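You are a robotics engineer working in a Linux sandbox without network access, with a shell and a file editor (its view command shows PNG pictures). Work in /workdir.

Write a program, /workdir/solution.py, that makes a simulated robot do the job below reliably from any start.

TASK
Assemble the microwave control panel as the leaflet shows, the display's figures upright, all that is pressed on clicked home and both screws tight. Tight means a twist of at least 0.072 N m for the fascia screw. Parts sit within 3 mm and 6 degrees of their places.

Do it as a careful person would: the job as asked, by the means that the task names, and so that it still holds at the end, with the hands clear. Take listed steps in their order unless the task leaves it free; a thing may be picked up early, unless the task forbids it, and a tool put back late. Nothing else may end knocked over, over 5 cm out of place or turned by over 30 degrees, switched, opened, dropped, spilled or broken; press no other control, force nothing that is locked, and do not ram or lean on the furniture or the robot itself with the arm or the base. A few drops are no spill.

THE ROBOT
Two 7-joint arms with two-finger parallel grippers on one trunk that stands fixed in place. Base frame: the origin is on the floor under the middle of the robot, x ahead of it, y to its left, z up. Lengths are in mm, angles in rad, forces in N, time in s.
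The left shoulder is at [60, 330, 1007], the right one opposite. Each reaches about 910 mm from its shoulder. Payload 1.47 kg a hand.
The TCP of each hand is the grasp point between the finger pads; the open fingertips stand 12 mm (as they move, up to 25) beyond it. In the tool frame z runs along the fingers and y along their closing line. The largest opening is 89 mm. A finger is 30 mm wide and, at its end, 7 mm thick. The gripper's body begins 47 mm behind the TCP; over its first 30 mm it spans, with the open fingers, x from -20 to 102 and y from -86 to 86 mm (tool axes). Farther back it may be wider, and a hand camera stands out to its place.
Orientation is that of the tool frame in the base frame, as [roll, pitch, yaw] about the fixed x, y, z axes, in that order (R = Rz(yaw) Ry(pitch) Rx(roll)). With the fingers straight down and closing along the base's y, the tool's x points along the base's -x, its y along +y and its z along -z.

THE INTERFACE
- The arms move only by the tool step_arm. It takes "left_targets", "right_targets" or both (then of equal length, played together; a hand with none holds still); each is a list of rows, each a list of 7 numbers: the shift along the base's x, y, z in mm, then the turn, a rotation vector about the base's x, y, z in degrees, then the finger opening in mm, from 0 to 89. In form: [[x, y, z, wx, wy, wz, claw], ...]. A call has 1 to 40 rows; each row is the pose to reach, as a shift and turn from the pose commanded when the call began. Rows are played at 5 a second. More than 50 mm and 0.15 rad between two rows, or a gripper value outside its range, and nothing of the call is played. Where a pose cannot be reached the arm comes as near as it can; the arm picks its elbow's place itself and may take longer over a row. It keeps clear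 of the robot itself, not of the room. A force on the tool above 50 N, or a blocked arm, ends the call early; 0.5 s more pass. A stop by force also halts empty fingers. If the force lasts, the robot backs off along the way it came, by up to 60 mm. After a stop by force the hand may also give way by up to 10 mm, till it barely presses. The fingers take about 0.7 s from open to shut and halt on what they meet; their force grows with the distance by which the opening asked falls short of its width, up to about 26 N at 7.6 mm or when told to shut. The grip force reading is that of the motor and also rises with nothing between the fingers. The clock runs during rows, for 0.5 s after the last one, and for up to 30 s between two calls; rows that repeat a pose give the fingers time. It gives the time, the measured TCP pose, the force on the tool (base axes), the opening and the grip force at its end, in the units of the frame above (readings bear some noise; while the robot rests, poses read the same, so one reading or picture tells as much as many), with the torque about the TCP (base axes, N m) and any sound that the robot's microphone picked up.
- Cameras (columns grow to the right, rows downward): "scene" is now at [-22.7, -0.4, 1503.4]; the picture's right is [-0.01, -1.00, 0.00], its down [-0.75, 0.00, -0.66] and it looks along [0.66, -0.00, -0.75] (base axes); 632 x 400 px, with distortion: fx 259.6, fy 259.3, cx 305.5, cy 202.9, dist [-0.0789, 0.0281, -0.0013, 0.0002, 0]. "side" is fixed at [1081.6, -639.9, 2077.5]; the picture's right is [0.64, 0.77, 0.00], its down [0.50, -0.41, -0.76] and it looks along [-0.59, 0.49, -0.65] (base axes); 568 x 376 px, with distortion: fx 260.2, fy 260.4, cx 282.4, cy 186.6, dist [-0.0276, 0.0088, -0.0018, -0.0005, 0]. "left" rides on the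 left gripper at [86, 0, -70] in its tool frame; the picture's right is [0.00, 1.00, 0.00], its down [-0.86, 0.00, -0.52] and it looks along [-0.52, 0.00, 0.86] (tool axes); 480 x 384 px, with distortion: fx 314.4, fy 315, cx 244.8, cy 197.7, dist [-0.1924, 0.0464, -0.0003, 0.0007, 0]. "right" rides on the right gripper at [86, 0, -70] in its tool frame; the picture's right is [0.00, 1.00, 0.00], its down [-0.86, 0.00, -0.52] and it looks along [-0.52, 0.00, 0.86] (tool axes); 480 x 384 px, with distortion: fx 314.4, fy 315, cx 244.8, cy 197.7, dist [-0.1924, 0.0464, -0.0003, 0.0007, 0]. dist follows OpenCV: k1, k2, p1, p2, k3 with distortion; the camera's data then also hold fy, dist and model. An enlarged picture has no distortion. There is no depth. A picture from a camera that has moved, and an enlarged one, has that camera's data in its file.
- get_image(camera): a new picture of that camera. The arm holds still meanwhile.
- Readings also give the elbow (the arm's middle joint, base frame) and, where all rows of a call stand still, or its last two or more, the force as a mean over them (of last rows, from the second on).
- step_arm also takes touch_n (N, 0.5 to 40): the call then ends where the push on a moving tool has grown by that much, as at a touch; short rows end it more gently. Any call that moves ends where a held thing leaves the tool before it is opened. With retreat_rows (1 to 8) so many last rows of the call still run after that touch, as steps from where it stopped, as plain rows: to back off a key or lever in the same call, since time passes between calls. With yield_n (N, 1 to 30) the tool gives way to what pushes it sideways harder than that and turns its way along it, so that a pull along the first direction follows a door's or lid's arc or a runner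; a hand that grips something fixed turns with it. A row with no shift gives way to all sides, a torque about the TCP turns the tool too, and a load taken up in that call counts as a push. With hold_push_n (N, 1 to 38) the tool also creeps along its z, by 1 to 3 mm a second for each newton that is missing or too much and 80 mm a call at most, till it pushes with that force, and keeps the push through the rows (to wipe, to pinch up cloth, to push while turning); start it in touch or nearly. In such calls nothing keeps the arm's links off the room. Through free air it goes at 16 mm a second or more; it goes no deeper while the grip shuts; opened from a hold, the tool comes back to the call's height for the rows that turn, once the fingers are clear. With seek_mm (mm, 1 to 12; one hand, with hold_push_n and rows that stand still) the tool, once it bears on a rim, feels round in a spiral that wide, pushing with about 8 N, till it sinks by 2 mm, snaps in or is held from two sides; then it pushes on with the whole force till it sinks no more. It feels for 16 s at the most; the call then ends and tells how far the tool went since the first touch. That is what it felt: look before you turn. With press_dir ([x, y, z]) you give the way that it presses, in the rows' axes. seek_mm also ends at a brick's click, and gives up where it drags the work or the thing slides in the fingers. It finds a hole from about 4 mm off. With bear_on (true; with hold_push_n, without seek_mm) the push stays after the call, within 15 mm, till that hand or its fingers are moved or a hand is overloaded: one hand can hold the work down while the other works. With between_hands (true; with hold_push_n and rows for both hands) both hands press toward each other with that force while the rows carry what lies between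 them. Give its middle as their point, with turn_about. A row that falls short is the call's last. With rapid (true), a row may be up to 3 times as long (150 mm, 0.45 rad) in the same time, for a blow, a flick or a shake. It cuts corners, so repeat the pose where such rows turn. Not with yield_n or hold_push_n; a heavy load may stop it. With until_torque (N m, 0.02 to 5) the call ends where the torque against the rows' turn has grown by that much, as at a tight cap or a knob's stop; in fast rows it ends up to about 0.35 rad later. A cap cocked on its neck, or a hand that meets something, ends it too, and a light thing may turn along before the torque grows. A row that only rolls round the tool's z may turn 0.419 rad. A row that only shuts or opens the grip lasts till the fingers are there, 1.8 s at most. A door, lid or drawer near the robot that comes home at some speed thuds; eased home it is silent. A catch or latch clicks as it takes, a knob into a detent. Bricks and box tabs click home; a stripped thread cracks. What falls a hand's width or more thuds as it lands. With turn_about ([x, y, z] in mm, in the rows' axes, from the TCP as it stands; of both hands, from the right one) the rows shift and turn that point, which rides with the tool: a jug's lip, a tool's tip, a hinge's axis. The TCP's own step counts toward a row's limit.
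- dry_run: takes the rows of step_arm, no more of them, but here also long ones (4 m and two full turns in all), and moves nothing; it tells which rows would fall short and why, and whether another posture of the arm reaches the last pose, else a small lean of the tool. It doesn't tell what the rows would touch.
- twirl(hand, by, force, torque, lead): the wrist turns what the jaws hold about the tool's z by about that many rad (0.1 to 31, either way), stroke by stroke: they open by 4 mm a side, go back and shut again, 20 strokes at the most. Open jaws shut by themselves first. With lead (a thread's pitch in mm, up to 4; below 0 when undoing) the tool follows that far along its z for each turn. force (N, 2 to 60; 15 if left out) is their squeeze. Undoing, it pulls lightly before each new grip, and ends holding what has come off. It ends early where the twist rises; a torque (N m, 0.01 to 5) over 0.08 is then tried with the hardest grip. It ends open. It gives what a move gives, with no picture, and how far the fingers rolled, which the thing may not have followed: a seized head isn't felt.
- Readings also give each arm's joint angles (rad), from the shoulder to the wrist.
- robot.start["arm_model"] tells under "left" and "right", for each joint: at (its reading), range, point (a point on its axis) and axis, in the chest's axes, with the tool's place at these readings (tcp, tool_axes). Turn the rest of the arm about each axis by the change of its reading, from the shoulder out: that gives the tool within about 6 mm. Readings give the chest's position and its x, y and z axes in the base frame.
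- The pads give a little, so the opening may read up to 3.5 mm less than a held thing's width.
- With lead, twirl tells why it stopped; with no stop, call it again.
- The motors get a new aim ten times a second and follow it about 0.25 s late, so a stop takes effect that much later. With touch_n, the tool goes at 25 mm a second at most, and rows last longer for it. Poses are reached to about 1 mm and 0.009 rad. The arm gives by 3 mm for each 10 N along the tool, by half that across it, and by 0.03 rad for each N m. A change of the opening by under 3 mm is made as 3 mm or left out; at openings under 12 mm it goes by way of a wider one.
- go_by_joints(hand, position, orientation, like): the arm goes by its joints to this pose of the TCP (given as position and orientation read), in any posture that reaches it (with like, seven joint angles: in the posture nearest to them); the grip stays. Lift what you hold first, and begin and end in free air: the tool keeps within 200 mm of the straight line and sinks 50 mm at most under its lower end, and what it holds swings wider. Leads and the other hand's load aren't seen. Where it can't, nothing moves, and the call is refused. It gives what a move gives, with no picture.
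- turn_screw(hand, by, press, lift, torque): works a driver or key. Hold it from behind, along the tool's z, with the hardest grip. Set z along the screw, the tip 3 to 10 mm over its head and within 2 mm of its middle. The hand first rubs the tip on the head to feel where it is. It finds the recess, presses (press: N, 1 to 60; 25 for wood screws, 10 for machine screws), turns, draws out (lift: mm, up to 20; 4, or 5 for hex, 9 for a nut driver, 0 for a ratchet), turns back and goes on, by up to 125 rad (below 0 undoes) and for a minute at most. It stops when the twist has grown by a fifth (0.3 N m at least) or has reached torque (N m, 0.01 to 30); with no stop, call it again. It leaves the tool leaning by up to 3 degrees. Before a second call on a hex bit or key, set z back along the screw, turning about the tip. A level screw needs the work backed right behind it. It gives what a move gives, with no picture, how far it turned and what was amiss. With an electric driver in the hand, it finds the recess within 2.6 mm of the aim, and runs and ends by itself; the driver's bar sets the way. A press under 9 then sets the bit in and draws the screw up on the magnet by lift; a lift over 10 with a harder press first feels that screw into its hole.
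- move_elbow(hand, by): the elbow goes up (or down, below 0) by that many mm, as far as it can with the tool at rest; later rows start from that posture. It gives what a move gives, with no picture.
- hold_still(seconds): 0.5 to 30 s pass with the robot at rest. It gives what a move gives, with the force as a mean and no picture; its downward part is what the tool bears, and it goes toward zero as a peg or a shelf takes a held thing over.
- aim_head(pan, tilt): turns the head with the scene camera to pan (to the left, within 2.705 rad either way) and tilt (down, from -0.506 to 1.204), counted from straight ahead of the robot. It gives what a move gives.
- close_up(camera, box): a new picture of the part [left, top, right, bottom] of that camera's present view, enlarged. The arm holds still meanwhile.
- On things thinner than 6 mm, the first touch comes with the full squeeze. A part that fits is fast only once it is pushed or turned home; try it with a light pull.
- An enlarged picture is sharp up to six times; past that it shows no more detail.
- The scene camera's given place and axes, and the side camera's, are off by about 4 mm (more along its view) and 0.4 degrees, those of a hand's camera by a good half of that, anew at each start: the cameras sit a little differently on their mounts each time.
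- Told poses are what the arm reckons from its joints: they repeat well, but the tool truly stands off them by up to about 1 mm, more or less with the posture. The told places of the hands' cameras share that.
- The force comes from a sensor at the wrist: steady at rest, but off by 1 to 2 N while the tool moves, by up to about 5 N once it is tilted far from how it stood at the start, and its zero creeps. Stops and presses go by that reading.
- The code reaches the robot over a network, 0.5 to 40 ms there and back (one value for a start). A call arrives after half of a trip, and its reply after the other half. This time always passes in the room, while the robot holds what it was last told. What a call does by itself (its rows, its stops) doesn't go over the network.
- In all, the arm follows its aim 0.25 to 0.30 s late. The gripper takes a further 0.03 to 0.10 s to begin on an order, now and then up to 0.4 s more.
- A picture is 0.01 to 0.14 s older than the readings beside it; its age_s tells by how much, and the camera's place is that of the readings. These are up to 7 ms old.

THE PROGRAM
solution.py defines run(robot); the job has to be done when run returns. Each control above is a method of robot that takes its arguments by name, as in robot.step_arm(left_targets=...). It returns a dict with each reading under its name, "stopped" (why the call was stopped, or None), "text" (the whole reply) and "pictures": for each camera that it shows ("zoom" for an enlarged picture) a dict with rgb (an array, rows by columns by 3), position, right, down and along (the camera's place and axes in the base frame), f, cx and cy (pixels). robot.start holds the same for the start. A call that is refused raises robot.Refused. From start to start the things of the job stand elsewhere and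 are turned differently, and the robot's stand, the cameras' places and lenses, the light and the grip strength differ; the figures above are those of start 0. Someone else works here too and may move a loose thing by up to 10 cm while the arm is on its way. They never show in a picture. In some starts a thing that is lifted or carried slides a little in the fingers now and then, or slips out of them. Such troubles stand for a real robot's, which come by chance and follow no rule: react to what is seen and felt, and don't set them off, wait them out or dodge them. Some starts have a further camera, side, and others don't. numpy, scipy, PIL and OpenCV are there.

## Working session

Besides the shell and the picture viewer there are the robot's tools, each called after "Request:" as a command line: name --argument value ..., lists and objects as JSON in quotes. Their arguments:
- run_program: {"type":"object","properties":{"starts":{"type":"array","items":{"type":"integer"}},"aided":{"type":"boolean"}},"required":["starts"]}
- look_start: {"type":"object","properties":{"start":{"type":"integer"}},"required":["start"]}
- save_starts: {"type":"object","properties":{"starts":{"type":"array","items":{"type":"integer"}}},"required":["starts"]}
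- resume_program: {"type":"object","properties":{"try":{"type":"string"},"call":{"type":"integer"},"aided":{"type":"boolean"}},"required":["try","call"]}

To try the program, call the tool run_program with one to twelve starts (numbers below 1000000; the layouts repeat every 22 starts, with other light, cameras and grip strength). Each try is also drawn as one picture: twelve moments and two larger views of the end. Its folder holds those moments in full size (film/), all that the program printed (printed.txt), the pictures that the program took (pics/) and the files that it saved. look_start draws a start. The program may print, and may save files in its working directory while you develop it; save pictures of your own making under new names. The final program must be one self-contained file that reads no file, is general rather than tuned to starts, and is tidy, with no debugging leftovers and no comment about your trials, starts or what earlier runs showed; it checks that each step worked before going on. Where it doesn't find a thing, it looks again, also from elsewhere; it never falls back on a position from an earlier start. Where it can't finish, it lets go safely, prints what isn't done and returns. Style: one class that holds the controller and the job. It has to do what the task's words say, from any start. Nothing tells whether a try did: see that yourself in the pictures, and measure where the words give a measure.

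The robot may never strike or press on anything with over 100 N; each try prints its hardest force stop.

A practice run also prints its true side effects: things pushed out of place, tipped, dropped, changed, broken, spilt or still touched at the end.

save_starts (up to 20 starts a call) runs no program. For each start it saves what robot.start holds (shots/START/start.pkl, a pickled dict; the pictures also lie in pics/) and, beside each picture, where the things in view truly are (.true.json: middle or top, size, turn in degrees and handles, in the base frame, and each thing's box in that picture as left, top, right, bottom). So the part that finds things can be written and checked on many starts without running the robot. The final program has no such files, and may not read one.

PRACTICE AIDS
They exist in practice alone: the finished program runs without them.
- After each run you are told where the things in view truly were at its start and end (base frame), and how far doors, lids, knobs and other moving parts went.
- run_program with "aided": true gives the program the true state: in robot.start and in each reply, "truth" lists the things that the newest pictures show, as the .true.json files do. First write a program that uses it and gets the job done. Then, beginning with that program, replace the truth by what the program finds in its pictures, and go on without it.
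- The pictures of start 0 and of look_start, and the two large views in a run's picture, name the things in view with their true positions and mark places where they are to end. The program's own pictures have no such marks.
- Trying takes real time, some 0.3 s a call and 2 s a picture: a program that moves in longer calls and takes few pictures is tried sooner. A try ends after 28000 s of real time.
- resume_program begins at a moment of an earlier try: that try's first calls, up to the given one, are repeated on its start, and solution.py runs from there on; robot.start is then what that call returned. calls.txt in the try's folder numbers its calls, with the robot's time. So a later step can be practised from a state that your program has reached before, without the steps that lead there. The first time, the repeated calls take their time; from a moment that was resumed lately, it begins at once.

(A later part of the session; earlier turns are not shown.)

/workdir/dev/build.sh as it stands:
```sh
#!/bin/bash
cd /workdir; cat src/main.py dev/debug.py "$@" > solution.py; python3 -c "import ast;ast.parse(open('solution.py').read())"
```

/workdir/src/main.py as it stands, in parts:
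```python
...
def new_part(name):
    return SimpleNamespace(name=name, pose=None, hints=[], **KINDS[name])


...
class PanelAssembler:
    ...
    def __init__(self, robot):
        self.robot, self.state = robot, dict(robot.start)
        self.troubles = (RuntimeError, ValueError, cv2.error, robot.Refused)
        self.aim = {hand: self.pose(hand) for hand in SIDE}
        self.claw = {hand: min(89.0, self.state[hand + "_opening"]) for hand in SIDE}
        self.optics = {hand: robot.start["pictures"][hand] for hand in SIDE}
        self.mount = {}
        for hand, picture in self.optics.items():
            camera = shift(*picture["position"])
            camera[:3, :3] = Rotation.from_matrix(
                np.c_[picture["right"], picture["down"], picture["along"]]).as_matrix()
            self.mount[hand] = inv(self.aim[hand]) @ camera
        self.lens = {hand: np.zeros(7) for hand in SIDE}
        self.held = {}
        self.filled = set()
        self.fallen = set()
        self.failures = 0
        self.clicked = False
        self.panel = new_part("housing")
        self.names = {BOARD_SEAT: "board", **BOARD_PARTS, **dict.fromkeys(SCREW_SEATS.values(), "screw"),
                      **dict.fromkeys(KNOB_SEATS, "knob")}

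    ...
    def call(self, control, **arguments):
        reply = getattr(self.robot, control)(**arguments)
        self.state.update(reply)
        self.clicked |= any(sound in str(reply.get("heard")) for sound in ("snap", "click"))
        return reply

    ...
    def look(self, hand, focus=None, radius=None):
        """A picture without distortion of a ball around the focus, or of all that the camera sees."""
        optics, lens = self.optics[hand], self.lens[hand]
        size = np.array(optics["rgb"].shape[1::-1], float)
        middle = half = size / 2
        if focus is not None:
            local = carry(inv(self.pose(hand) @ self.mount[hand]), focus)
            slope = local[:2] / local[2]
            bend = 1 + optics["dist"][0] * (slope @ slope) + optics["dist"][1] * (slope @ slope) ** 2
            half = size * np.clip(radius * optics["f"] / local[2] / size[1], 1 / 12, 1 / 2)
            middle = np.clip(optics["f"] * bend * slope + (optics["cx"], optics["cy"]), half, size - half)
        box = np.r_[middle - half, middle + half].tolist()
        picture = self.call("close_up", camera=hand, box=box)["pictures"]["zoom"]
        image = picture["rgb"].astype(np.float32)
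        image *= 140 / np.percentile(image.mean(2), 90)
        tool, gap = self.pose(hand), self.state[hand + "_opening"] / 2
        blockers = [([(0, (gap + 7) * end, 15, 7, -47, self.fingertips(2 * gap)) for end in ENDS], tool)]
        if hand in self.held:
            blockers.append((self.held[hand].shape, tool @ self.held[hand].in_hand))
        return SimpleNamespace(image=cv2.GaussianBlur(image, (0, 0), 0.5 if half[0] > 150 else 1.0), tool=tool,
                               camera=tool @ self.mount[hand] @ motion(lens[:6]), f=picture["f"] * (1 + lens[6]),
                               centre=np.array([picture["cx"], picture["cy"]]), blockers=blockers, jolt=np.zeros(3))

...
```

```bash
cd /workdir; python3 - <<'E'
p='src/main.py'
s=open(p).read()
s=s.replace('''        self.clicked = False
        self.panel = new_part("housing")
''','''        self.clicked = False
        self.at_rest = True
        self.panel = new_part("housing")
''')
s=s.replace('''        self.state.update(reply)
        self.clicked |=''','''        self.state.update(reply)
        self.at_rest = control in ("hold_still", "close_up")
        self.clicked |=''')
s=s.replace('''        optics, lens = self.optics[hand], self.lens[hand]
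        size = np.array''','''        if not self.at_rest:
            self.call("hold_still", seconds=0.5)
        optics, lens = self.optics[hand], self.lens[hand]
        size = np.array''')
open(p,'w').write(s)
E
diff src/main.py src/main_v9.py; cp src/main.py src/main_v10.py; cat dev/build.sh; sed -n 1,200p dev/debug.py
```

```text
192d191
<         self.at_rest = True
202d200
<         self.at_rest = control in ("hold_still", "close_up")
350,351d347
<         if not self.at_rest:
<             self.call("hold_still", seconds=0.5)
#!/bin/bash
cd /workdir; cat src/main.py dev/debug.py "$@" > solution.py; python3 -c "import ast;ast.parse(open('solution.py').read())"


import pickle, traceback, time as _time
np.set_printoptions(precision=2, suppress=True, linewidth=200)
def _f(v): return '[' + ' '.join(f'{x:.1f}' for x in np.ravel(v)) + ']'
def _p(T): return f'{_f(T[:3, 3])}@{np.degrees(np.arctan2(T[1, 0], T[0, 0])):.1f}'
class Dev(PanelAssembler):
    def __init__(s, robot):
        s.file = open('log.txt', 'w'); s.n = 0; s.calls = CALLS0; s.depth = 0; s.truth = []; s.t0 = _time.time()
        super().__init__(robot)
    def log(s, *a): print(f"{s.calls:4d} {s.state['t']:6.1f}", *a, file=s.file, flush=True)
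    def call(s, control, **k):
        r = super().call(control, **k)
        s.calls += 1
        if r.get('truth'): s.truth = r['truth']
        if k.get('hold_push_n', 0) > 5: s.log('      hold', k['hold_push_n'], _f(s.force('left' if 'left_targets' in k else 'right')))
        if k.get('until_torque'):
            h = 'left' if 'left_targets' in k else 'right'
            if 'hold_push_n' in k or r.get('stopped'): s.look(h, carry(s.pose(h), (0, 0, 25)), 14)
            s.log('      turn', k['until_torque'], bool(r.get('stopped')), _f(s.force(h)), _near(s, 'screw', s.pose(h))[18:], r.get('stopped'))
        if r.get('heard'): s.log('      HEARD', r['heard'])
        if r.get('stopped') and 'changed by as much' not in r['stopped'] and not k.get('until_torque'): s.log('      STOP', control, r['stopped'][:200])
        if control == 'twirl': h = k['hand']; s.look(h, carry(s.pose(h), (0, 0, 25)), 14); s.log('      twirl', round(k['by'], 1), k.get('lead'), r.get('fingers rolled'), r.get('strokes'), bool(r.get('stopped')), _f(s.force(h)), _near(s, 'screw', s.pose(h))[18:])
        return r
    def overlay(s, view, shape, pose):
        cam, P, N, g, c = s.edges(view, shape, pose, 0.7); im = np.clip(view.image[:, :, ::-1] * 1.3, 0, 255).astype(np.uint8).copy()
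        for q, gi, ci in zip(s.project(view, cam, P), g, c): cv2.circle(im, tuple((q * 16).astype(int)), 16, (0, 255, 0) if abs(gi) < .35 and ci > .5 else (0, 0, 255) if ci > .5 else (255, 128, 0), -1, cv2.LINE_AA, 4)
        return im
    def fit(s, shape, pose, views, *a, **k):
        if traceback.extract_stack()[-2].name == 'match': return super().fit(shape, pose, views, *a, **k)
        if 'pivot' in k and len(views) == 1 and a and a[0][3]:
            r = super().fit(shape, pose, views, *a, **k); s.fits = getattr(s, 'fits', []) + [(r[1], len(getattr(s, 'fits', [])), r[0], shape, pose, views)]; return r
        return s.match(shape, pose, views, *a, fn=PanelAssembler.fit, **k)
    def match(s, shape, pose, views, *a, fn=PanelAssembler.match, **k):
        p, q = fn(s, shape, pose, views, *a, **k); s.n += 1
        who = [f.name for f in traceback.extract_stack() if f.name[0] != '<' and f.name not in ('fit', 'match', 'best')][-1]
        s.log(f'    m{s.n:03d} {who} q={q:.2f}', _p(p), 'd', _f(change(pose, p)))
        cv2.imwrite(f'm{s.n:03d}.jpg', np.hstack([s.overlay(v, shape, p) for v in views[:3]]))
        if KEEP: pickle.dump((shape, pose, [SimpleNamespace(**{**vars(v), 'image': v.image.astype(np.float16)}) for v in views], a, k, s.truth), open(f'm{s.n:03d}.pkl', 'wb'))
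        return p, q
    def checkpoint(s, tag):
        pickle.dump({k: v for k, v in vars(s).items() if k not in ('robot', 'file', 'state') and not callable(v)} | {'model': s.robot.start['arm_model']}, open(f'cp{s.calls}.pkl', 'wb')); s.log('CHECKPOINT', tag)
def _wrap(name, show):
    def f(s, *a, **k):
        try: r = getattr(PanelAssembler, name)(s, *a, **k)
        except Exception as e:
            if name == 'measure_held': _fits(s)
            s.log('  FAIL', name, repr(e)[:200]); raise
        t = show(s, r, *a)
        if t is not None: s.log(' ', name, t)
        return r
    if hasattr(PanelAssembler, name): setattr(Dev, name, f)
def _tilt(T): return np.degrees(np.arccos(np.clip(-T[2, 2], -1, 1)))
def _truth(s, name):
    key = {'board': 'circuit board', 'block': 'block'}.get(name, name.split()[-1])
    return [t for t in s.truth if key in t['name']]
def _near(s, name, T):
    ts = _truth(s, name)
    if not ts: return ''
    t = min(ts, key=lambda t: norm(np.array(t['centre'][:2]) - T[:2, 3]))
    return f"TRUE {t['name']} {_f(t['centre'])}@{t['yaw']} tilt {t.get('tilt')} z {t.get('foot_top_z')}"
def _fits(s):
    fits, s.fits = s.fits, []; q, i, p, shape, _, views = max(fits, key=lambda f: (f[0], -f[1])); s.n += 1
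    s.log(f'    m{s.n:03d} measure_held q={q:.2f}', _p(p), 'd', _f(change(fits[0][4], p)), [round(f[0], 2) for f in fits])
    cv2.imwrite(f'm{s.n:03d}.jpg', s.overlay(views[0], shape, p))
def _held(s, r, h, *a):
    _fits(s)
    p = s.held[h]; T = s.pose(h) @ p.in_hand
    return f'{_p(T)} tilt {np.degrees(np.arccos(min(1, T[2, 2]))):.1f} {_near(s, p.name, T)}'
_wrap('calibrate', lambda s, r, h: f'{h} {s.lens[h] * [1, 1, 1, 1, 1, 1, 100]} {_p(s.panel.pose)}')
_wrap('find', lambda s, r, *a: f'{r.name} {_p(r.pose)} {_near(s, r.name, r.pose)}')
_wrap('retrieve', lambda s, r, *a: 'done')
_wrap('inspect_screw', lambda s, r, h, p, g: f'q {r[1]:.2f} {_p(r[0] @ shift(z=8.4))} {_near(s, p.name, r[0])}')
_wrap('tip', lambda s, r, p: 'done')
_wrap('inspect_small', lambda s, r, h, p, g: f'{p.name} lie {[i for i, l in enumerate(LIES) if l is lie_of(r[0])][0]} q {r[1]:.2f} {_f(s.middle(p, r[0])[:3, 3])} {_near(s, p.name, r[0])}' if s.may_have_fallen(p.name) else None)
_wrap('legibility', lambda s, r, *a: f'{r:.2f}')
_wrap('read_legend', lambda s, r, *a: [s.names[x].split()[0] for x in BUTTON_SEATS])
_wrap('press', lambda s, r, h: f'0 err {_f(change(s.goal, s.pose(h)))}')
_wrap('measure_held', _held)
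_wrap('plan', lambda s, r, part, goal, *a: f'{r.hand} tilt {_tilt(r.grip):.0f} grip {_p(r.grip)} twist {s.twist(r.hand, part.pose @ r.turn @ r.grip):.0f}/{s.twist(r.hand, goal @ r.grip):.0f}' if r else 'NONE')
def _lower(s, r, h, goal, *a):
    s.goal = goal; return f'err {_f(change(goal, s.pose(h)))} F {_f(s.force(h))}'
_wrap('lower', _lower)
_wrap('plan_press', lambda s, r, *a: f'{r[0]} tilt {_tilt(r[1]):.0f} {_p(r[1])}')
_wrap('push', lambda s, r, h, f, *a: f'{f} err {_f(change(s.goal, s.pose(h)))} F {_f(s.force(h))}')
_wrap('grip', lambda s, r, h, o: f"{r} {s.state[h + '_grip_force']}" if o == 0 else None)
_wrap('close_in', lambda s, r, e, d: f'{d:.1f} -> {s.squeeze(e):.1f}')
_wrap('haul', lambda s, r, e, p, h, *a: f"{p} {h} sq {s.squeeze(e):.1f} L {_f(s.force('left'))} R {_f(s.force('right'))}")
_wrap('sink', lambda s, r, *a: r)
_wrap('approach_end', lambda s, r, h, f: f'{h} tilt {_tilt(r.grip):.0f} rest {_p(r.rest)} seat {_p(r.seat)}')
def _attempt(s, what, action, *a):
    s.step += 1
    if s.step <= s.skip: return True
    if s.step > STOP: raise SystemExit
    s.log('STEP', s.step, what); r = PanelAssembler.attempt(s, what, action, *a); s.checkpoint(f'real {_time.time() - s.t0:.0f}'); return r
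Dev.attempt = _attempt; Dev.step = 0; Dev.skip = 0
def restore(robot, path):
    c = pickle.load(open('/workdir/runs/' + path + '.pkl', 'rb')); robot.start['pictures'] = c['optics']; robot.start.setdefault('arm_model', c.get('model'))
    d = Dev(robot); vars(d).update(c); d.clicked = not c['loose'] if 'loose' in c else c['clicked']; d.t0 = _time.time(); d.skip = d.step; d.step = 0; return d
KEEP = False; CALLS0 = 0; STOP = 99; RESUME = None
def run(robot):
    try: (restore(robot, RESUME) if RESUME else Dev(robot)).run()
    except SystemExit: pass
    except RuntimeError as e: print('GAVE UP', e)
```

```bash
cd /workdir; cp src/main.py solution.py; python3 -c "import ast;ast.parse(open('solution.py').read())"; awk 'length>120' solution.py | wc -l
```

```text
0
```

Request:
run_program --starts '[33,34,35,36,37,38,39,40,41,42,43]'

```text
start 33: the program ran to its end; ended at 1212 s after 813 calls; force stops 0; side effects: none; picture: runs/080_start33/film.png
truly, at the start (base frame, mm): panel housing middle [632.0, 78.0, 759.0], turned -94.0 degrees; panel circuit board middle [731.0, 55.0, 768.0], turned -88.0 degrees; panel fascia middle [855.0, 30.0, 755.0], turned -100.0 degrees; display module middle [545.0, 259.0, 751.0], turned -74.0 degrees; plug-in relay middle [727.0, 315.0, 748.0], turned -116.0 degrees; plug-in relay middle [640.0, 287.0, 748.0], turned -115.0 degrees; buzzer middle [605.0, 410.0, 747.0], turned -124.0 degrees; blue panel button middle [607.0, -140.0, 746.0], turned -60.0 degrees; yellow panel button middle [551.0, -61.0, 746.0], turned -61.0 degrees; white panel button middle [668.0, -306.0, 746.0], turned -112.0 degrees; red panel button middle [557.0, -151.0, 746.0], turned -80.0 degrees; green panel button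 middle [650.0, -238.0, 746.0], turned -115.0 degrees; panel knob middle [801.0, 313.0, 748.0], turned -94.0 degrees; panel knob middle [749.0, 364.0, 748.0], turned -101.0 degrees; fascia screw middle [715.0, -230.0, 757.0], turned -85.0 degrees; fascia screw middle [718.0, -266.0, 757.0], turned -85.0 degrees
truly, at the end (base frame, mm): panel housing middle [632.0, 79.0, 759.0], turned -94.0 degrees; panel circuit board middle [632.0, 79.0, 774.0], turned -94.0 degrees; panel fascia middle [632.0, 78.0, 767.0], turned -94.0 degrees; display module middle [637.0, 149.0, 769.0], turned -94.0 degrees; plug-in relay middle [638.0, 10.0, 767.0], turned -94.0 degrees; plug-in relay middle [641.0, 48.0, 767.0], turned -94.0 degrees; buzzer middle [636.0, -25.0, 765.0], turned -128.0 degrees; blue panel button middle [621.0, 94.0, 789.0], turned -34.0 degrees; yellow panel button middle [619.0, 68.0, 789.0], turned -21.0 degrees; white panel button middle [617.0, 42.0, 789.0], turned -41.0 degrees; red panel button middle [615.0, 16.0, 789.0], turned -26.0 degrees; green panel button middle [613.0, -10.0, 789.0], turned -58.0 degrees; panel knob middle [623.0, -47.0, 792.0], turned -143.0 degrees; panel knob middle [641.0, 205.0, 792.0], turned -106.0 degrees; fascia screw middle [621.0, -79.0, 777.0], turned -94.0 degrees; fascia screw middle [643.0, 236.0, 777.0], turned -80.0 degrees
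The panel is assembled.

start 34: the program ran to its end; ended at 1191 s after 815 calls; force stops 0; side effects: none; picture: runs/080_start34/film.png
truly, at the start (base frame, mm): panel housing middle [637.0, 59.0, 759.0], turned -93.0 degrees; panel circuit board middle [747.0, 68.0, 768.0], turned -87.0 degrees; panel fascia middle [862.0, 84.0, 755.0], turned -87.0 degrees; display module middle [607.0, 334.0, 751.0], turned -103.0 degrees; plug-in relay middle [562.0, 171.0, 748.0], turned -68.0 degrees; plug-in relay middle [643.0, 275.0, 748.0], turned -62.0 degrees; buzzer middle [763.0, 308.0, 747.0], turned -76.0 degrees; blue panel button middle [691.0, -273.0, 746.0], turned -99.0 degrees; yellow panel button middle [539.0, -201.0, 746.0], turned -60.0 degrees; white panel button middle [552.0, -258.0, 746.0], turned -102.0 degrees; red panel button middle [665.0, -206.0, 746.0], turned -90.0 degrees; green panel button middle [624.0, -157.0, 746.0], turned -123.0 degrees; panel knob middle [726.0, 262.0, 748.0], turned -74.0 degrees; panel knob middle [781.0, 375.0, 748.0], turned -109.0 degrees; fascia screw middle [741.0, -165.0, 757.0], turned -68.0 degrees; fascia screw middle [755.0, -198.0, 757.0], turned -68.0 degrees
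truly, at the end (base frame, mm): panel housing middle [638.0, 61.0, 759.0], turned -93.0 degrees; panel circuit board middle [637.0, 62.0, 774.0], turned -93.0 degrees; panel fascia middle [637.0, 62.0, 767.0], turned -93.0 degrees; display module middle [641.0, 132.0, 770.0], turned -93.0 degrees; plug-in relay middle [647.0, 31.0, 767.0], turned -93.0 degrees; plug-in relay middle [645.0, -7.0, 767.0], turned -93.0 degrees; buzzer middle [644.0, -42.0, 765.0], turned -64.0 degrees; white panel button middle [623.0, 24.0, 789.0], turned -45.0 degrees; red panel button middle [622.0, -2.0, 789.0], turned -32.0 degrees; green panel button middle [621.0, -28.0, 789.0], turned -67.0 degrees; panel knob middle [644.0, 188.0, 792.0], turned -77.0 degrees; panel knob middle [631.0, -64.0, 792.0], turned -157.0 degrees; fascia screw middle [629.0, -96.0, 777.0], turned -76.0 degrees; fascia screw middle [646.0, 219.0, 777.0], turned -79.0 degrees
The panel is assembled.

start 35: the program ran to its end; ended at 1186 s after 814 calls; force stops 0; side effects: none; picture: runs/080_start35/film.png
truly, at the start (base frame, mm): panel housing middle [620.0, 48.0, 759.0], turned -96.0 degrees; panel circuit board middle [732.0, 14.0, 768.0], turned -86.0 degrees; panel fascia middle [811.0, 47.0, 755.0], turned -91.0 degrees; display module middle [593.0, 326.0, 751.0], turned -102.0 degrees; plug-in relay middle [663.0, 261.0, 748.0], turned -88.0 degrees; plug-in relay middle [643.0, 380.0, 748.0], turned -112.0 degrees; buzzer middle [661.0, 438.0, 747.0], turned -124.0 degrees; blue panel button middle [526.0, -161.0, 746.0], turned -98.0 degrees; yellow panel button middle [620.0, -186.0, 746.0], turned -72.0 degrees; white panel button middle [580.0, -300.0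, 746.0], turned -72.0 degrees; red panel button middle [532.0, -69.0, 746.0], turned -94.0 degrees; green panel button middle [661.0, -189.0, 746.0], turned -80.0 degrees; panel knob middle [706.0, 322.0, 748.0], turned -104.0 degrees; panel knob middle [800.0, 298.0, 748.0], turned -87.0 degrees; fascia screw middle [772.0, -177.0, 757.0], turned -123.0 degrees; fascia screw middle [753.0, -207.0, 757.0], turned -123.0 degrees
truly, at the end (base frame, mm): panel housing middle [620.0, 49.0, 759.0], turned -96.0 degrees; panel circuit board middle [620.0, 49.0, 774.0], turned -96.0 degrees; panel fascia middle [619.0, 48.0, 767.0], turned -96.0 degrees; display module middle [627.0, 118.0, 769.0], turned -96.0 degrees; plug-in relay middle [623.0, -20.0, 767.0], turned -97.0 degrees; plug-in relay middle [627.0, 18.0, 767.0], turned -96.0 degrees; buzzer middle [620.0, -55.0, 765.0], turned -131.0 degrees; white panel button middle [603.0, 12.0, 789.0], turned -4.0 degrees; red panel button middle [600.0, -14.0, 789.0], turned -55.0 degrees; green panel button middle [598.0, -39.0, 789.0], turned -27.0 degrees; panel knob middle [634.0, 174.0, 792.0], turned -110.0 degrees; panel knob middle [606.0, -77.0, 792.0], turned -139.0 degrees; fascia screw middle [602.0, -108.0, 777.0], turned -139.0 degrees; purple screwdriver middle [702.0, -383.0, 755.0], turned -16.0 degrees
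The panel is assembled.

start 36: the program ran to its end; ended at 1258 s after 839 calls; force stops 0; side effects: none; picture: runs/080_start36/film.png
truly, at the start (base frame, mm): panel housing middle [606.0, 14.0, 759.0], turned -101.0 degrees; panel circuit board middle [730.0, -7.0, 768.0], turned -97.0 degrees; panel fascia middle [827.0, -21.0, 755.0], turned -95.0 degrees; display module middle [537.0, 282.0, 751.0], turned -121.0 degrees; plug-in relay middle [770.0, 232.0, 748.0], turned -87.0 degrees; plug-in relay middle [623.0, 337.0, 748.0], turned -66.0 degrees; buzzer middle [676.0, 358.0, 747.0], turned -125.0 degrees; blue panel button middle [554.0, -218.0, 746.0], turned -95.0 degrees; yellow panel button middle [624.0, -203.0, 746.0], turned -95.0 degrees; white panel button middle [568.0, -287.0, 746.0], turned -68.0 degrees; red panel button middle [696.0, -216.0, 746.0], turned -85.0 degrees; green panel button middle [653.0, -242.0, 746.0], turned -72.0 degrees; panel knob middle [730.0, 227.0, 748.0], turned -96.0 degrees; panel knob middle [662.0, 232.0, 748.0], turned -66.0 degrees; fascia screw middle [750.0, -192.0, 757.0], turned -90.0 degrees; fascia screw middle [750.0, -228.0, 757.0], turned -90.0 degrees
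truly, at the end (base frame, mm): panel housing middle [606.0, 15.0, 759.0], turned -101.0 degrees; panel circuit board middle [606.0, 15.0, 774.0], turned -101.0 degrees; panel fascia middle [606.0, 16.0, 767.0], turned -101.0 degrees; display module middle [619.0, 84.0, 769.0], turned -101.0 degrees; plug-in relay middle [604.0, -53.0, 767.0], turned -100.0 degrees; plug-in relay middle [611.0, -16.0, 767.0], turned -101.0 degrees; buzzer middle [599.0, -88.0, 765.0], turned -119.0 degrees; yellow panel button middle [592.0, 6.0, 789.0], turned -45.0 degrees; white panel button middle [587.0, -20.0, 789.0], turned -4.0 degrees; red panel button middle [582.0, -45.0, 789.0], turned -36.0 degrees; green panel button middle [577.0, -71.0, 789.0], turned -5.0 degrees; panel knob middle [582.0, -108.0, 792.0], turned -136.0 degrees; panel knob middle [629.0, 139.0, 792.0], turned -62.0 degrees; fascia screw middle [635.0, 170.0, 777.0], turned -100.0 degrees; fascia screw middle [577.0, -140.0, 777.0], turned -115.0 degrees
Try 1 to click button 5 on failed: the fingers did not get the green button.
The panel is assembled.

start 37: the program ran to its end; ended at 312 s after 276 calls; force stops 0; side effects: none; picture: runs/080_start37/film.png
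truly, at the start (base frame, mm): panel housing middle [608.0, 29.0, 759.0], turned -103.0 degrees; panel circuit board middle [758.0, 6.0, 768.0], turned -90.0 degrees; panel fascia middle [847.0, 67.0, 755.0], turned -85.0 degrees; display module middle [588.0, 342.0, 751.0], turned -109.0 degrees; plug-in relay middle [704.0, 245.0, 748.0], turned -79.0 degrees; plug-in relay middle [699.0, 355.0, 748.0], turned -59.0 degrees; buzzer middle [756.0, 369.0, 747.0], turned -115.0 degrees; blue panel button middle [568.0, -221.0, 746.0], turned -93.0 degrees; yellow panel button middle [603.0, -206.0, 746.0], turned -67.0 degrees; white panel button middle [517.0, -199.0, 746.0], turned -83.0 degrees; red panel button middle [640.0, -188.0, 746.0], turned -109.0 degrees; green panel button middle [528.0, -253.0, 746.0], turned -128.0 degrees; panel knob middle [755.0, 225.0, 748.0], turned -75.0 degrees; panel knob middle [821.0, 315.0, 748.0], turned -86.0 degrees; fascia screw middle [734.0, -199.0, 757.0], turned -116.0 degrees; fascia screw middle [718.0, -231.0, 757.0], turned -116.0 degrees
truly, at the end (base frame, mm): panel housing middle [608.0, 29.0, 759.0], turned -103.0 degrees; panel circuit board middle [797.0, 9.0, 764.0], turned -89.0 degrees; panel fascia middle [847.0, 67.0, 755.0], turned -85.0 degrees; display module middle [588.0, 342.0, 751.0], turned -109.0 degrees; plug-in relay middle [704.0, 245.0, 748.0], turned -79.0 degrees; plug-in relay middle [699.0, 355.0, 748.0], turned -59.0 degrees; buzzer middle [756.0, 369.0, 747.0], turned -115.0 degrees; blue panel button middle [568.0, -221.0, 746.0], turned -93.0 degrees; yellow panel button middle [603.0, -206.0, 746.0], turned -67.0 degrees; white panel button middle [517.0, -199.0, 746.0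], turned -83.0 degrees; red panel button middle [640.0, -188.0, 746.0], turned -109.0 degrees; green panel button middle [528.0, -253.0, 746.0], turned -128.0 degrees; panel knob middle [755.0, 225.0, 748.0], turned -75.0 degrees; panel knob middle [821.0, 315.0, 748.0], turned -86.0 degrees; fascia screw middle [734.0, -199.0, 757.0], turned -116.0 degrees; fascia screw middle [718.0, -231.0, 757.0], turned -116.0 degrees
Try 1 to lay the board in failed: the part slipped out of the fingers.
Try 2 to lay the board in failed: it is not where it was seen.
Try 3 to lay the board in failed: it is not where it was seen.
Try 4 to lay the board in failed: it is not where it was seen.
Try 5 to lay the board in failed: the board is nowhere to be seen.
Try 6 to lay the board in failed: it is not where it was seen.
Not done: lay the board in, click a display on, click a buzzer on, click a relay on, click a relay on, fit the fascia, set the left screw in, set the right screw in, tighten the left screw, tighten the right screw, read the buttons' colours, click button 1 on, click button 2 on, click button 3 on, click button 4 on, click button 5 on, click knob 1 on, click knob 2 on.

start 38: the program ran to its end; ended at 1186 s after 814 calls; force stops 0; side effects: none; picture: runs/080_start38/film.png
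truly, at the start (base frame, mm): panel housing middle [605.0, 22.0, 759.0], turned -98.0 degrees; panel circuit board middle [720.0, 94.0, 768.0], turned -90.0 degrees; panel fascia middle [823.0, -22.0, 755.0], turned -87.0 degrees; display module middle [605.0, 311.0, 751.0], turned -105.0 degrees; plug-in relay middle [776.0, 247.0, 748.0], turned -79.0 degrees; plug-in relay middle [716.0, 330.0, 748.0], turned -97.0 degrees; buzzer middle [723.0, 417.0, 747.0], turned -73.0 degrees; blue panel button middle [778.0, -245.0, 746.0], turned -107.0 degrees; yellow panel button middle [521.0, -108.0, 746.0], turned -74.0 degrees; red panel button middle [568.0, -196.0, 746.0], turned -101.0 degrees; green panel button middle [524.0, -193.0, 746.0], turned -111.0 degrees; panel knob middle [648.0, 238.0, 748.0], turned -101.0 degrees; panel knob middle [813.0, 379.0, 748.0], turned -82.0 degrees; fascia screw middle [739.0, -149.0, 757.0], turned -117.0 degrees; fascia screw middle [723.0, -181.0, 757.0], turned -117.0 degrees; fascia screw block middle [731.0, -165.0, 748.0], turned -117.0 degrees
truly, at the end (base frame, mm): panel housing middle [605.0, 22.0, 759.0], turned -98.0 degrees; panel circuit board middle [605.0, 22.0, 774.0], turned -98.0 degrees; panel fascia middle [606.0, 22.0, 767.0], turned -98.0 degrees; display module middle [615.0, 92.0, 769.0], turned -98.0 degrees; plug-in relay middle [607.0, -46.0, 767.0], turned -98.0 degrees; plug-in relay middle [612.0, -9.0, 767.0], turned -99.0 degrees; buzzer middle [603.0, -81.0, 765.0], turned -80.0 degrees; blue panel button middle [595.0, 38.0, 789.0], turned -70.0 degrees; yellow panel button middle [592.0, 12.0, 789.0], turned -21.0 degrees; white panel button middle [588.0, -14.0, 789.0],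 turned -48.0 degrees; red panel button middle [584.0, -39.0, 789.0], turned -50.0 degrees; green panel button middle [581.0, -65.0, 789.0], turned -59.0 degrees; panel knob middle [623.0, 147.0, 792.0], turned -94.0 degrees; panel knob middle [588.0, -102.0, 792.0], turned -120.0 degrees; fascia screw middle [627.0, 179.0, 777.0], turned -127.0 degrees; fascia screw middle [584.0, -134.0, 777.0], turned 166.0 degrees
The panel is assembled.

start 39: the program ran to its end; ended at 1229 s after 828 calls; force stops 0; side effects: none; picture: runs/080_start39/film.png
truly, at the start (base frame, mm): panel housing middle [601.0, 34.0, 759.0], turned -79.0 degrees; panel circuit board middle [732.0, 78.0, 768.0], turned -96.0 degrees; panel fascia middle [822.0, 81.0, 755.0], turned -92.0 degrees; display module middle [614.0, 340.0, 751.0], turned -125.0 degrees; plug-in relay middle [682.0, 265.0, 748.0], turned -101.0 degrees; plug-in relay middle [616.0, 242.0, 748.0], turned -87.0 degrees; buzzer middle [559.0, 348.0, 747.0], turned -58.0 degrees; blue panel button middle [711.0, -161.0, 746.0], turned -117.0 degrees; yellow panel button middle [554.0, -172.0, 746.0], turned -55.0 degrees; white panel button middle [741.0, -262.0, 746.0], turned -129.0 degrees; red panel button middle [606.0, -187.0, 746.0], turned -62.0 degrees; green panel button middle [631.0, -279.0, 746.0], turned -122.0 degrees; panel knob middle [773.0, 298.0, 748.0], turned -76.0 degrees; panel knob middle [841.0, 379.0, 748.0], turned -123.0 degrees; fascia screw middle [759.0, -178.0, 757.0], turned -87.0 degrees; fascia screw middle [760.0, -214.0, 757.0], turned -87.0 degrees
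truly, at the end (base frame, mm): panel housing middle [602.0, 36.0, 759.0], turned -78.0 degrees; panel circuit board middle [602.0, 37.0, 774.0], turned -78.0 degrees; panel fascia middle [602.0, 36.0, 767.0], turned -78.0 degrees; display module middle [588.0, 105.0, 769.0], turned -78.0 degrees; plug-in relay middle [627.0, -28.0, 767.0], turned -78.0 degrees; plug-in relay middle [619.0, 9.0, 767.0], turned -78.0 degrees; buzzer middle [635.0, -62.0, 765.0], turned -29.0 degrees; blue panel button middle [587.0, 48.0, 789.0], turned -90.0 degrees; yellow panel button middle [593.0, 22.0, 789.0], turned -73.0 degrees; white panel button middle [598.0, -3.0, 789.0], turned -42.0 degrees; red panel button middle [603.0, -29.0, 789.0], turned 9.0 degrees; green panel button middle [608.0, -54.0, 789.0], turned -36.0 degrees; panel knob middle [576.0, 160.0, 792.0], turned -110.0 degrees; panel knob middle [628.0, -87.0, 792.0], turned -156.0 degrees; fascia screw middle [634.0, -118.0, 777.0], turned -107.0 degrees; fascia screw middle [570.0, 191.0, 777.0], turned -78.0 degrees
The panel is assembled.

start 40: the program ran to its end; ended at 1165 s after 816 calls; force stops 0; side effects: none; picture: runs/080_start40/film.png
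truly, at the start (base frame, mm): panel housing middle [607.0, 73.0, 759.0], turned -88.0 degrees; panel circuit board middle [735.0, 40.0, 768.0], turned -85.0 degrees; panel fascia middle [851.0, -31.0, 755.0], turned -96.0 degrees; display module middle [647.0, 335.0, 751.0], turned -98.0 degrees; plug-in relay middle [678.0, 215.0, 748.0], turned -104.0 degrees; plug-in relay middle [589.0, 378.0, 748.0], turned -81.0 degrees; buzzer middle [689.0, 317.0, 747.0], turned -55.0 degrees; blue panel button middle [725.0, -239.0, 746.0], turned -108.0 degrees; yellow panel button middle [551.0, -140.0, 746.0], turned -72.0 degrees; white panel button middle [558.0, -254.0, 746.0], turned -76.0 degrees; red panel button middle [679.0, -193.0, 746.0], turned -110.0 degrees; green panel button middle [685.0, -140.0, 746.0], turned -77.0 degrees; panel knob middle [875.0, 233.0, 748.0], turned -100.0 degrees; panel knob middle [734.0, 337.0, 748.0], turned -88.0 degrees; fascia screw middle [739.0, -147.0, 757.0], turned -62.0 degrees; fascia screw middle [756.0, -179.0, 757.0], turned -62.0 degrees
truly, at the end (base frame, mm): panel housing middle [606.0, 73.0, 759.0], turned -88.0 degrees; panel circuit board middle [606.0, 73.0, 774.0], turned -88.0 degrees; panel fascia middle [606.0, 73.0, 767.0], turned -88.0 degrees; display module middle [603.0, 143.0, 769.0], turned -88.0 degrees; plug-in relay middle [620.0, 6.0, 767.0], turned -88.0 degrees; plug-in relay middle [618.0, 44.0, 767.0], turned -88.0 degrees; buzzer middle [622.0, -29.0, 765.0], turned -38.0 degrees; white panel button middle [595.0, 35.0, 789.0], turned -14.0 degrees; red panel button middle [596.0, 9.0, 789.0], turned -48.0 degrees; green panel button middle [597.0, -17.0, 789.0], turned -16.0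 degrees; panel knob middle [611.0, -53.0, 792.0], turned -128.0 degrees; panel knob middle [601.0, 199.0, 792.0], turned -85.0 degrees; fascia screw middle [612.0, -85.0, 777.0], turned -83.0 degrees; purple screwdriver middle [614.0, -394.0, 755.0], turned -5.0 degrees
The panel is assembled.

start 41: the program ran to its end; ended at 1186 s after 818 calls; force stops 0; side effects: none; picture: runs/080_start41/film.png
truly, at the start (base frame, mm): panel housing middle [602.0, 35.0, 759.0], turned -84.0 degrees; panel circuit board middle [715.0, 9.0, 768.0], turned -82.0 degrees; panel fascia middle [811.0, 80.0, 755.0], turned -90.0 degrees; display module middle [581.0, 267.0, 751.0], turned -94.0 degrees; plug-in relay middle [726.0, 221.0, 748.0], turned -53.0 degrees; plug-in relay middle [719.0, 286.0, 748.0], turned -82.0 degrees; buzzer middle [804.0, 374.0, 747.0], turned -120.0 degrees; blue panel button middle [571.0, -274.0, 746.0], turned -110.0 degrees; yellow panel button middle [548.0, -184.0, 746.0], turned -119.0 degrees; white panel button middle [626.0, -174.0, 746.0], turned -123.0 degrees; red panel button middle [650.0, -235.0, 746.0], turned -90.0 degrees; green panel button middle [678.0, -204.0, 746.0], turned -99.0 degrees; panel knob middle [771.0, 289.0, 748.0], turned -108.0 degrees; panel knob middle [641.0, 420.0, 748.0], turned -120.0 degrees; fascia screw middle [723.0, -179.0, 757.0], turned -84.0 degrees; fascia screw middle [727.0, -215.0, 757.0], turned -84.0 degrees
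truly, at the end (base frame, mm): panel housing middle [601.0, 35.0, 759.0], turned -84.0 degrees; panel circuit board middle [601.0, 35.0, 774.0], turned -84.0 degrees; panel fascia middle [602.0, 35.0, 767.0], turned -84.0 degrees; display module middle [594.0, 105.0, 769.0], turned -84.0 degrees; plug-in relay middle [619.0, -31.0, 767.0], turned -84.0 degrees; plug-in relay middle [615.0, 7.0, 767.0], turned -84.0 degrees; buzzer middle [624.0, -66.0, 765.0], turned -102.0 degrees; white panel button middle [593.0, -4.0, 789.0], turned -57.0 degrees; red panel button middle [596.0, -30.0, 789.0], turned -24.0 degrees; green panel button middle [599.0, -56.0, 789.0], turned -33.0 degrees; panel knob middle [615.0, -90.0, 792.0], turned -147.0 degrees; panel knob middle [588.0, 160.0, 792.0], turned -173.0 degrees; fascia screw middle [584.0, 192.0, 777.0], turned -68.0 degrees; fascia screw middle [619.0, -122.0, 777.0], turned -96.0 degrees; purple screwdriver middle [737.0, -328.0, 755.0], turned 24.0 degrees
The panel is assembled.

start 42: the program ran to its end; ended at 1238 s after 831 calls; force stops 0; side effects: none; picture: runs/080_start42/film.png
truly, at the start (base frame, mm): panel housing middle [600.0, 36.0, 759.0], turned -79.0 degrees; panel circuit board middle [739.0, 58.0, 768.0], turned -98.0 degrees; panel fascia middle [836.0, 84.0, 755.0], turned -94.0 degrees; display module middle [638.0, 307.0, 751.0], turned -109.0 degrees; plug-in relay middle [741.0, 240.0, 748.0], turned -69.0 degrees; plug-in relay middle [574.0, 271.0, 748.0], turned -80.0 degrees; buzzer middle [722.0, 398.0, 747.0], turned -114.0 degrees; blue panel button middle [696.0, -129.0, 746.0], turned -87.0 degrees; yellow panel button middle [738.0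, -131.0, 746.0], turned -94.0 degrees; white panel button middle [707.0, -289.0, 746.0], turned -115.0 degrees; red panel button middle [614.0, -208.0, 746.0], turned -94.0 degrees; green panel button middle [616.0, -255.0, 746.0], turned -90.0 degrees; panel knob middle [709.0, 326.0, 748.0], turned -56.0 degrees; panel knob middle [783.0, 292.0, 748.0], turned -57.0 degrees; fascia screw middle [729.0, -189.0, 757.0], turned -120.0 degrees; fascia screw middle [711.0, -220.0, 757.0], turned -120.0 degrees
truly, at the end (base frame, mm): panel housing middle [601.0, 39.0, 759.0], turned -78.0 degrees; panel circuit board middle [601.0, 39.0, 774.0], turned -78.0 degrees; panel fascia middle [602.0, 39.0, 767.0], turned -78.0 degrees; display module middle [587.0, 107.0, 770.0], turned -78.0 degrees; plug-in relay middle [626.0, -26.0, 767.0], turned -78.0 degrees; plug-in relay middle [618.0, 12.0, 767.0], turned -78.0 degrees; buzzer middle [634.0, -60.0, 765.0], turned -87.0 degrees; blue panel button middle [586.0, 50.0, 789.0], turned -45.0 degrees; yellow panel button middle [592.0, 25.0, 789.0], turned -22.0 degrees; red panel button middle [602.0, -26.0, 789.0], turned -21.0 degrees; green panel button middle [608.0, -52.0, 789.0], turned -18.0 degrees; panel knob middle [575.0, 162.0, 792.0], turned -89.0 degrees; panel knob middle [627.0, -85.0, 792.0], turned -90.0 degrees; fascia screw middle [634.0, -116.0, 777.0], turned -137.0 degrees; purple screwdriver middle [740.0, -362.0, 755.0], turned 6.0 degrees
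The panel is assembled.

start 43: the program ran to its end; ended at 1202 s after 817 calls; force stops 0; side effects: none; picture: runs/080_start43/film.png
truly, at the start (base frame, mm): panel housing middle [612.0, 23.0, 759.0], turned -83.0 degrees; panel circuit board middle [728.0, 53.0, 768.0], turned -96.0 degrees; panel fascia middle [823.0, 66.0, 755.0], turned -89.0 degrees; display module middle [581.0, 326.0, 751.0], turned -119.0 degrees; plug-in relay middle [667.0, 255.0, 748.0], turned -100.0 degrees; plug-in relay middle [715.0, 346.0, 748.0], turned -52.0 degrees; buzzer middle [640.0, 292.0, 747.0], turned -93.0 degrees; blue panel button middle [700.0, -123.0, 746.0], turned -78.0 degrees; yellow panel button middle [622.0, -204.0, 746.0], turned -111.0 degrees; white panel button middle [518.0, -322.0, 746.0], turned -90.0 degrees; red panel button middle [554.0, -223.0, 746.0], turned -68.0 degrees; green panel button middle [700.0, -286.0, 746.0], turned -70.0 degrees; panel knob middle [664.0, 340.0, 748.0], turned -59.0 degrees; panel knob middle [824.0, 368.0, 748.0], turned -75.0 degrees; fascia screw middle [713.0, -179.0, 757.0], turned -67.0 degrees
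truly, at the end (base frame, mm): panel housing middle [614.0, 25.0, 759.0], turned -83.0 degrees; panel circuit board middle [613.0, 25.0, 774.0], turned -83.0 degrees; panel fascia middle [613.0, 25.0, 767.0], turned -83.0 degrees; display module middle [605.0, 95.0, 769.0], turned -83.0 degrees; plug-in relay middle [628.0, -3.0, 767.0], turned -83.0 degrees; buzzer middle [638.0, -75.0, 765.0], turned -41.0 degrees; red panel button middle [609.0, -40.0, 789.0], turned -1.0 degrees; green panel button middle [612.0, -65.0, 789.0], turned 11.0 degrees; panel knob middle [598.0, 150.0, 792.0], turned -97.0 degrees; panel knob middle [629.0, -100.0, 792.0], turned -114.0 degrees; fascia screw middle [633.0, -131.0, 777.0], turned -83.0 degrees; purple screwdriver middle [656.0, -388.0, 755.0], turned -36.0 degrees
The panel is assembled.
```

```bash
cd /workdir; ls runs/080_start37 runs/080_start37/pics | head -120; sed -n 60,140p runs/080_start37/calls.txt | cut -c1-220; cat dev/pc.py
```

```text
runs/080_start37:
calls.txt
film
film.png
pics
printed.txt
solution.py

runs/080_start37/pics:
000_left.json
000_left.png
000_right.json
000_right.png
000_scene.json
000_scene.png
000_side.json
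000_side.png
006_zoom.json
006_zoom.png
007_zoom.json
007_zoom.png
008_zoom.json
008_zoom.png
009_zoom.json
009_zoom.png
014_zoom.json
014_zoom.png
018_zoom.json
018_zoom.png
021_zoom.json
021_zoom.png
025_zoom.json
025_zoom.png
028_zoom.json
028_zoom.png
032_zoom.json
032_zoom.png
037_zoom.json
037_zoom.png
041_zoom.json
041_zoom.png
044_zoom.json
044_zoom.png
048_zoom.json
048_zoom.png
051_zoom.json
051_zoom.png
055_zoom.json
055_zoom.png
059_zoom.json
059_zoom.png
060_zoom.json
060_zoom.png
061_zoom.json
061_zoom.png
062_zoom.json
062_zoom.png
067_zoom.json
067_zoom.png
070_zoom.json
070_zoom.png
075_zoom.json
075_zoom.png
084_zoom.json
084_zoom.png
085_zoom.json
085_zoom.png
086_zoom.json
086_zoom.png
087_zoom.json
087_zoom.png
088_zoom.json
088_zoom.png
089_zoom.json
089_zoom.png
090_zoom.json
090_zoom.png
091_zoom.json
091_zoom.png
093_zoom.json
093_zoom.png
094_zoom.json
094_zoom.png
095_zoom.json
095_zoom.png
101_zoom.json
101_zoom.png
102_zoom.json
102_zoom.png
104_zoom.json
104_zoom.png
105_zoom.json
105_zoom.png
106_zoom.json
106_zoom.png
107_zoom.json
107_zoom.png
108_zoom.json
108_zoom.png
113_zoom.json
113_zoom.png
114_zoom.json
114_zoom.png
115_zoom.json
115_zoom.png
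116_zoom.json
116_zoom.png
121_zoom.json
121_zoom.png
122_zoom.json
122_zoom.png
123_zoom.json
123_zoom.png
124_zoom.json
124_zoom.png
130_zoom.json
130_zoom.png
134_zoom.json
134_zoom.png
141_zoom.json
60 80.6 s step_arm
61 81.8 s step_arm
62 82.8 s hold_still
63 82.8 s close_up
64 84.4 s step_arm
65 86.0 s step_arm
66 86.8 s step_arm
67 88.8 s go_by_joints
68 90.4 s step_arm
69 91.5 s hold_still
70 91.5 s close_up
71 93.7 s close_up
72 93.7 s close_up
73 93.8 s close_up
74 94.4 s close_up
75 96.4 s close_up
76 96.5 s close_up
77 96.5 s close_up
78 97.8 s close_up
79 97.9 s close_up
80 97.9 s close_up
81 101.7 s go_by_joints
82 103.4 s go_by_joints
83 104.4 s step_arm
84 105.5 s hold_still
85 105.5 s close_up
86 107.4 s close_up
87 107.4 s close_up
88 107.5 s close_up
89 108.9 s close_up
90 108.9 s close_up
91 109.0 s close_up
92 111.8 s go_by_joints
93 113.1 s go_by_joints
94 114.2 s hold_still
95 114.2 s close_up
96 115.9 s close_up
97 116.0 s close_up
98 116.0 s close_up
99 118.5 s go_by_joints
100 120.8 s go_by_joints
101 121.8 s hold_still
102 121.9 s close_up
103 123.4 s close_up
104 123.5 s close_up
105 123.5 s close_up
106 127.6 s go_by_joints
107 129.0 s step_arm
108 132.1 s go_by_joints
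109 133.1 s hold_still
110 133.1 s close_up
111 136.3 s step_arm
112 137.4 s hold_still
113 137.4 s close_up
114 140.4 s step_arm
115 141.1 s step_arm
116 143.3 s go_by_joints
117 144.7 s step_arm
118 145.7 s hold_still
119 145.8 s close_up
120 148.2 s close_up
121 148.3 s close_up
122 148.3 s close_up
123 148.8 s close_up
124 150.1 s close_up
125 150.2 s close_up
126 150.2 s close_up
127 153.0 s step_arm
128 155.6 s go_by_joints
129 156.7 s hold_still
130 156.7 s close_up
131 159.1 s step_arm
132 160.2 s hold_still
133 160.2 s close_up
134 163.0 s step_arm
135 163.8 s step_arm
136 166.1 s go_by_joints
137 167.5 s step_arm
138 168.6 s hold_still
139 168.6 s close_up
140 171.2 s close_up
import glob,cv2,numpy as np,sys
def pics(run,lo,hi):
    calls=[int(l.split()[0]) for l in open(f'runs/{run}/calls.txt') if 'close_up' in l]
    fs=sorted(glob.glob(f'runs/{run}/pics/*_zoom.png'),key=lambda f:int(f.split('/')[-1].split('_')[0])); ims=[]
    for c,f in zip(calls,fs):
        if lo<=c<=hi:
            im=cv2.resize(cv2.imread(f),(300,240)); cv2.putText(im,f'{run[-2:]}:{c}',(5,20),0,0.6,(0,255,255),2); ims.append(im)
    return ims
if __name__=='__main__':
    ims=[]
    for a in sys.argv[1:]:
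        r,lo,hi=a.split(':'); ims+=pics(r,int(lo),int(hi))
        while len(ims)%6: ims.append(0*ims[0])
    cv2.imwrite('/tmp/m.png',np.vstack([np.hstack(ims[i:i+6]) for i in range(0,len(ims),6)]))
```

View /workdir/runs/080_start37/film.png

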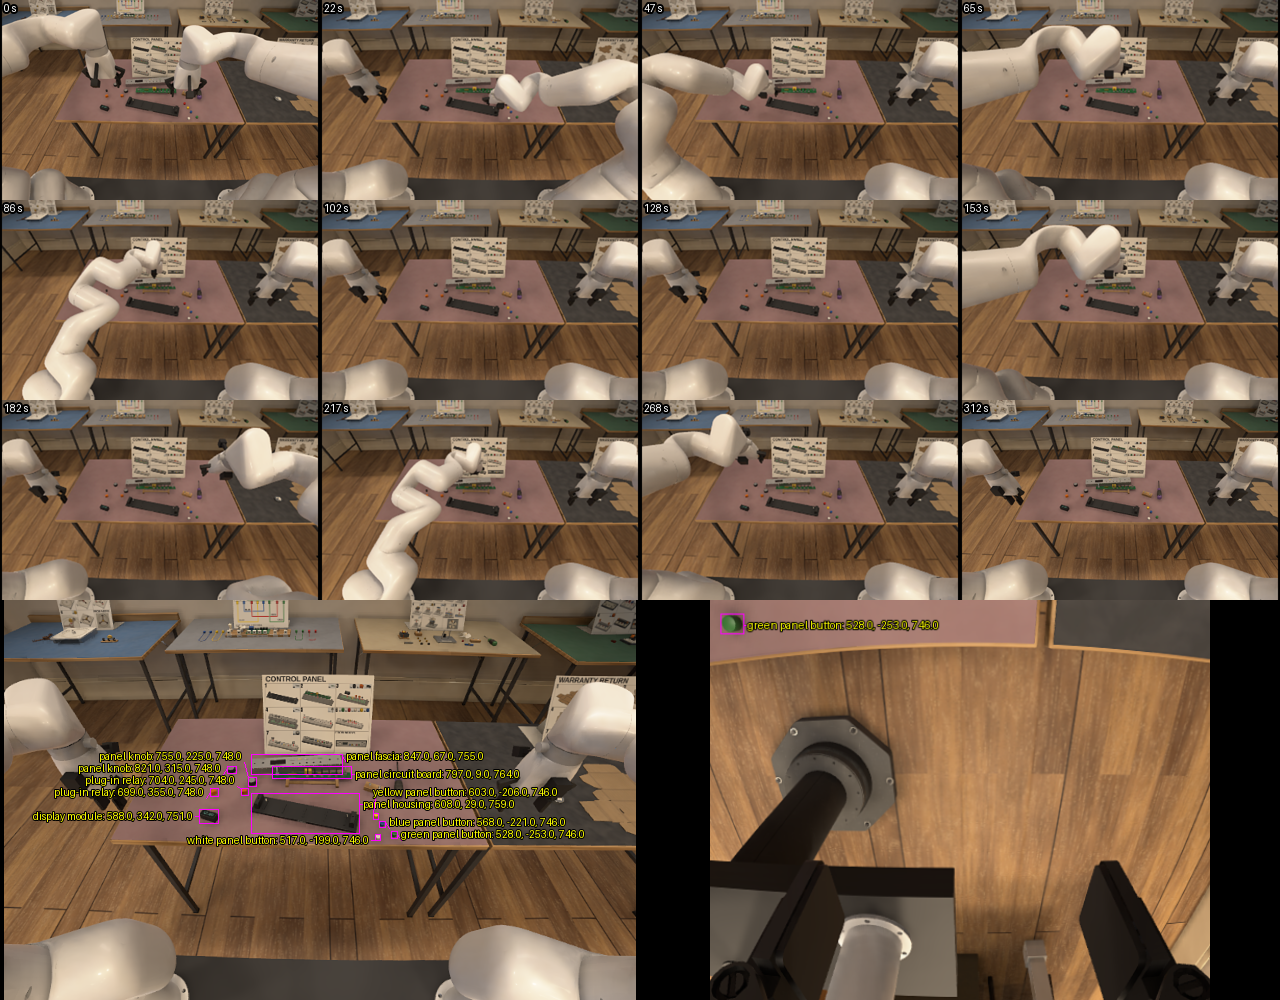

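```bash
cd /workdir; python3 dev/pc.py 080_start37:55:135; sed -n 45,70p runs/080_start37/calls.txt
```

```text
45 60.4 s hold_still
46 60.5 s close_up
47 63.9 s go_by_joints
48 65.0 s hold_still
49 65.0 s close_up
50 66.8 s close_up
51 66.9 s close_up
52 66.9 s close_up
53 69.5 s step_arm
54 72.2 s go_by_joints
55 73.2 s hold_still
56 73.3 s close_up
57 75.7 s step_arm
58 76.7 s hold_still
59 76.7 s close_up
60 80.6 s step_arm
61 81.8 s step_arm
62 82.8 s hold_still
63 82.8 s close_up
64 84.4 s step_arm
65 86.0 s step_arm
66 86.8 s step_arm
67 88.8 s go_by_joints
68 90.4 s step_arm
69 91.5 s hold_still
70 91.5 s close_up
```

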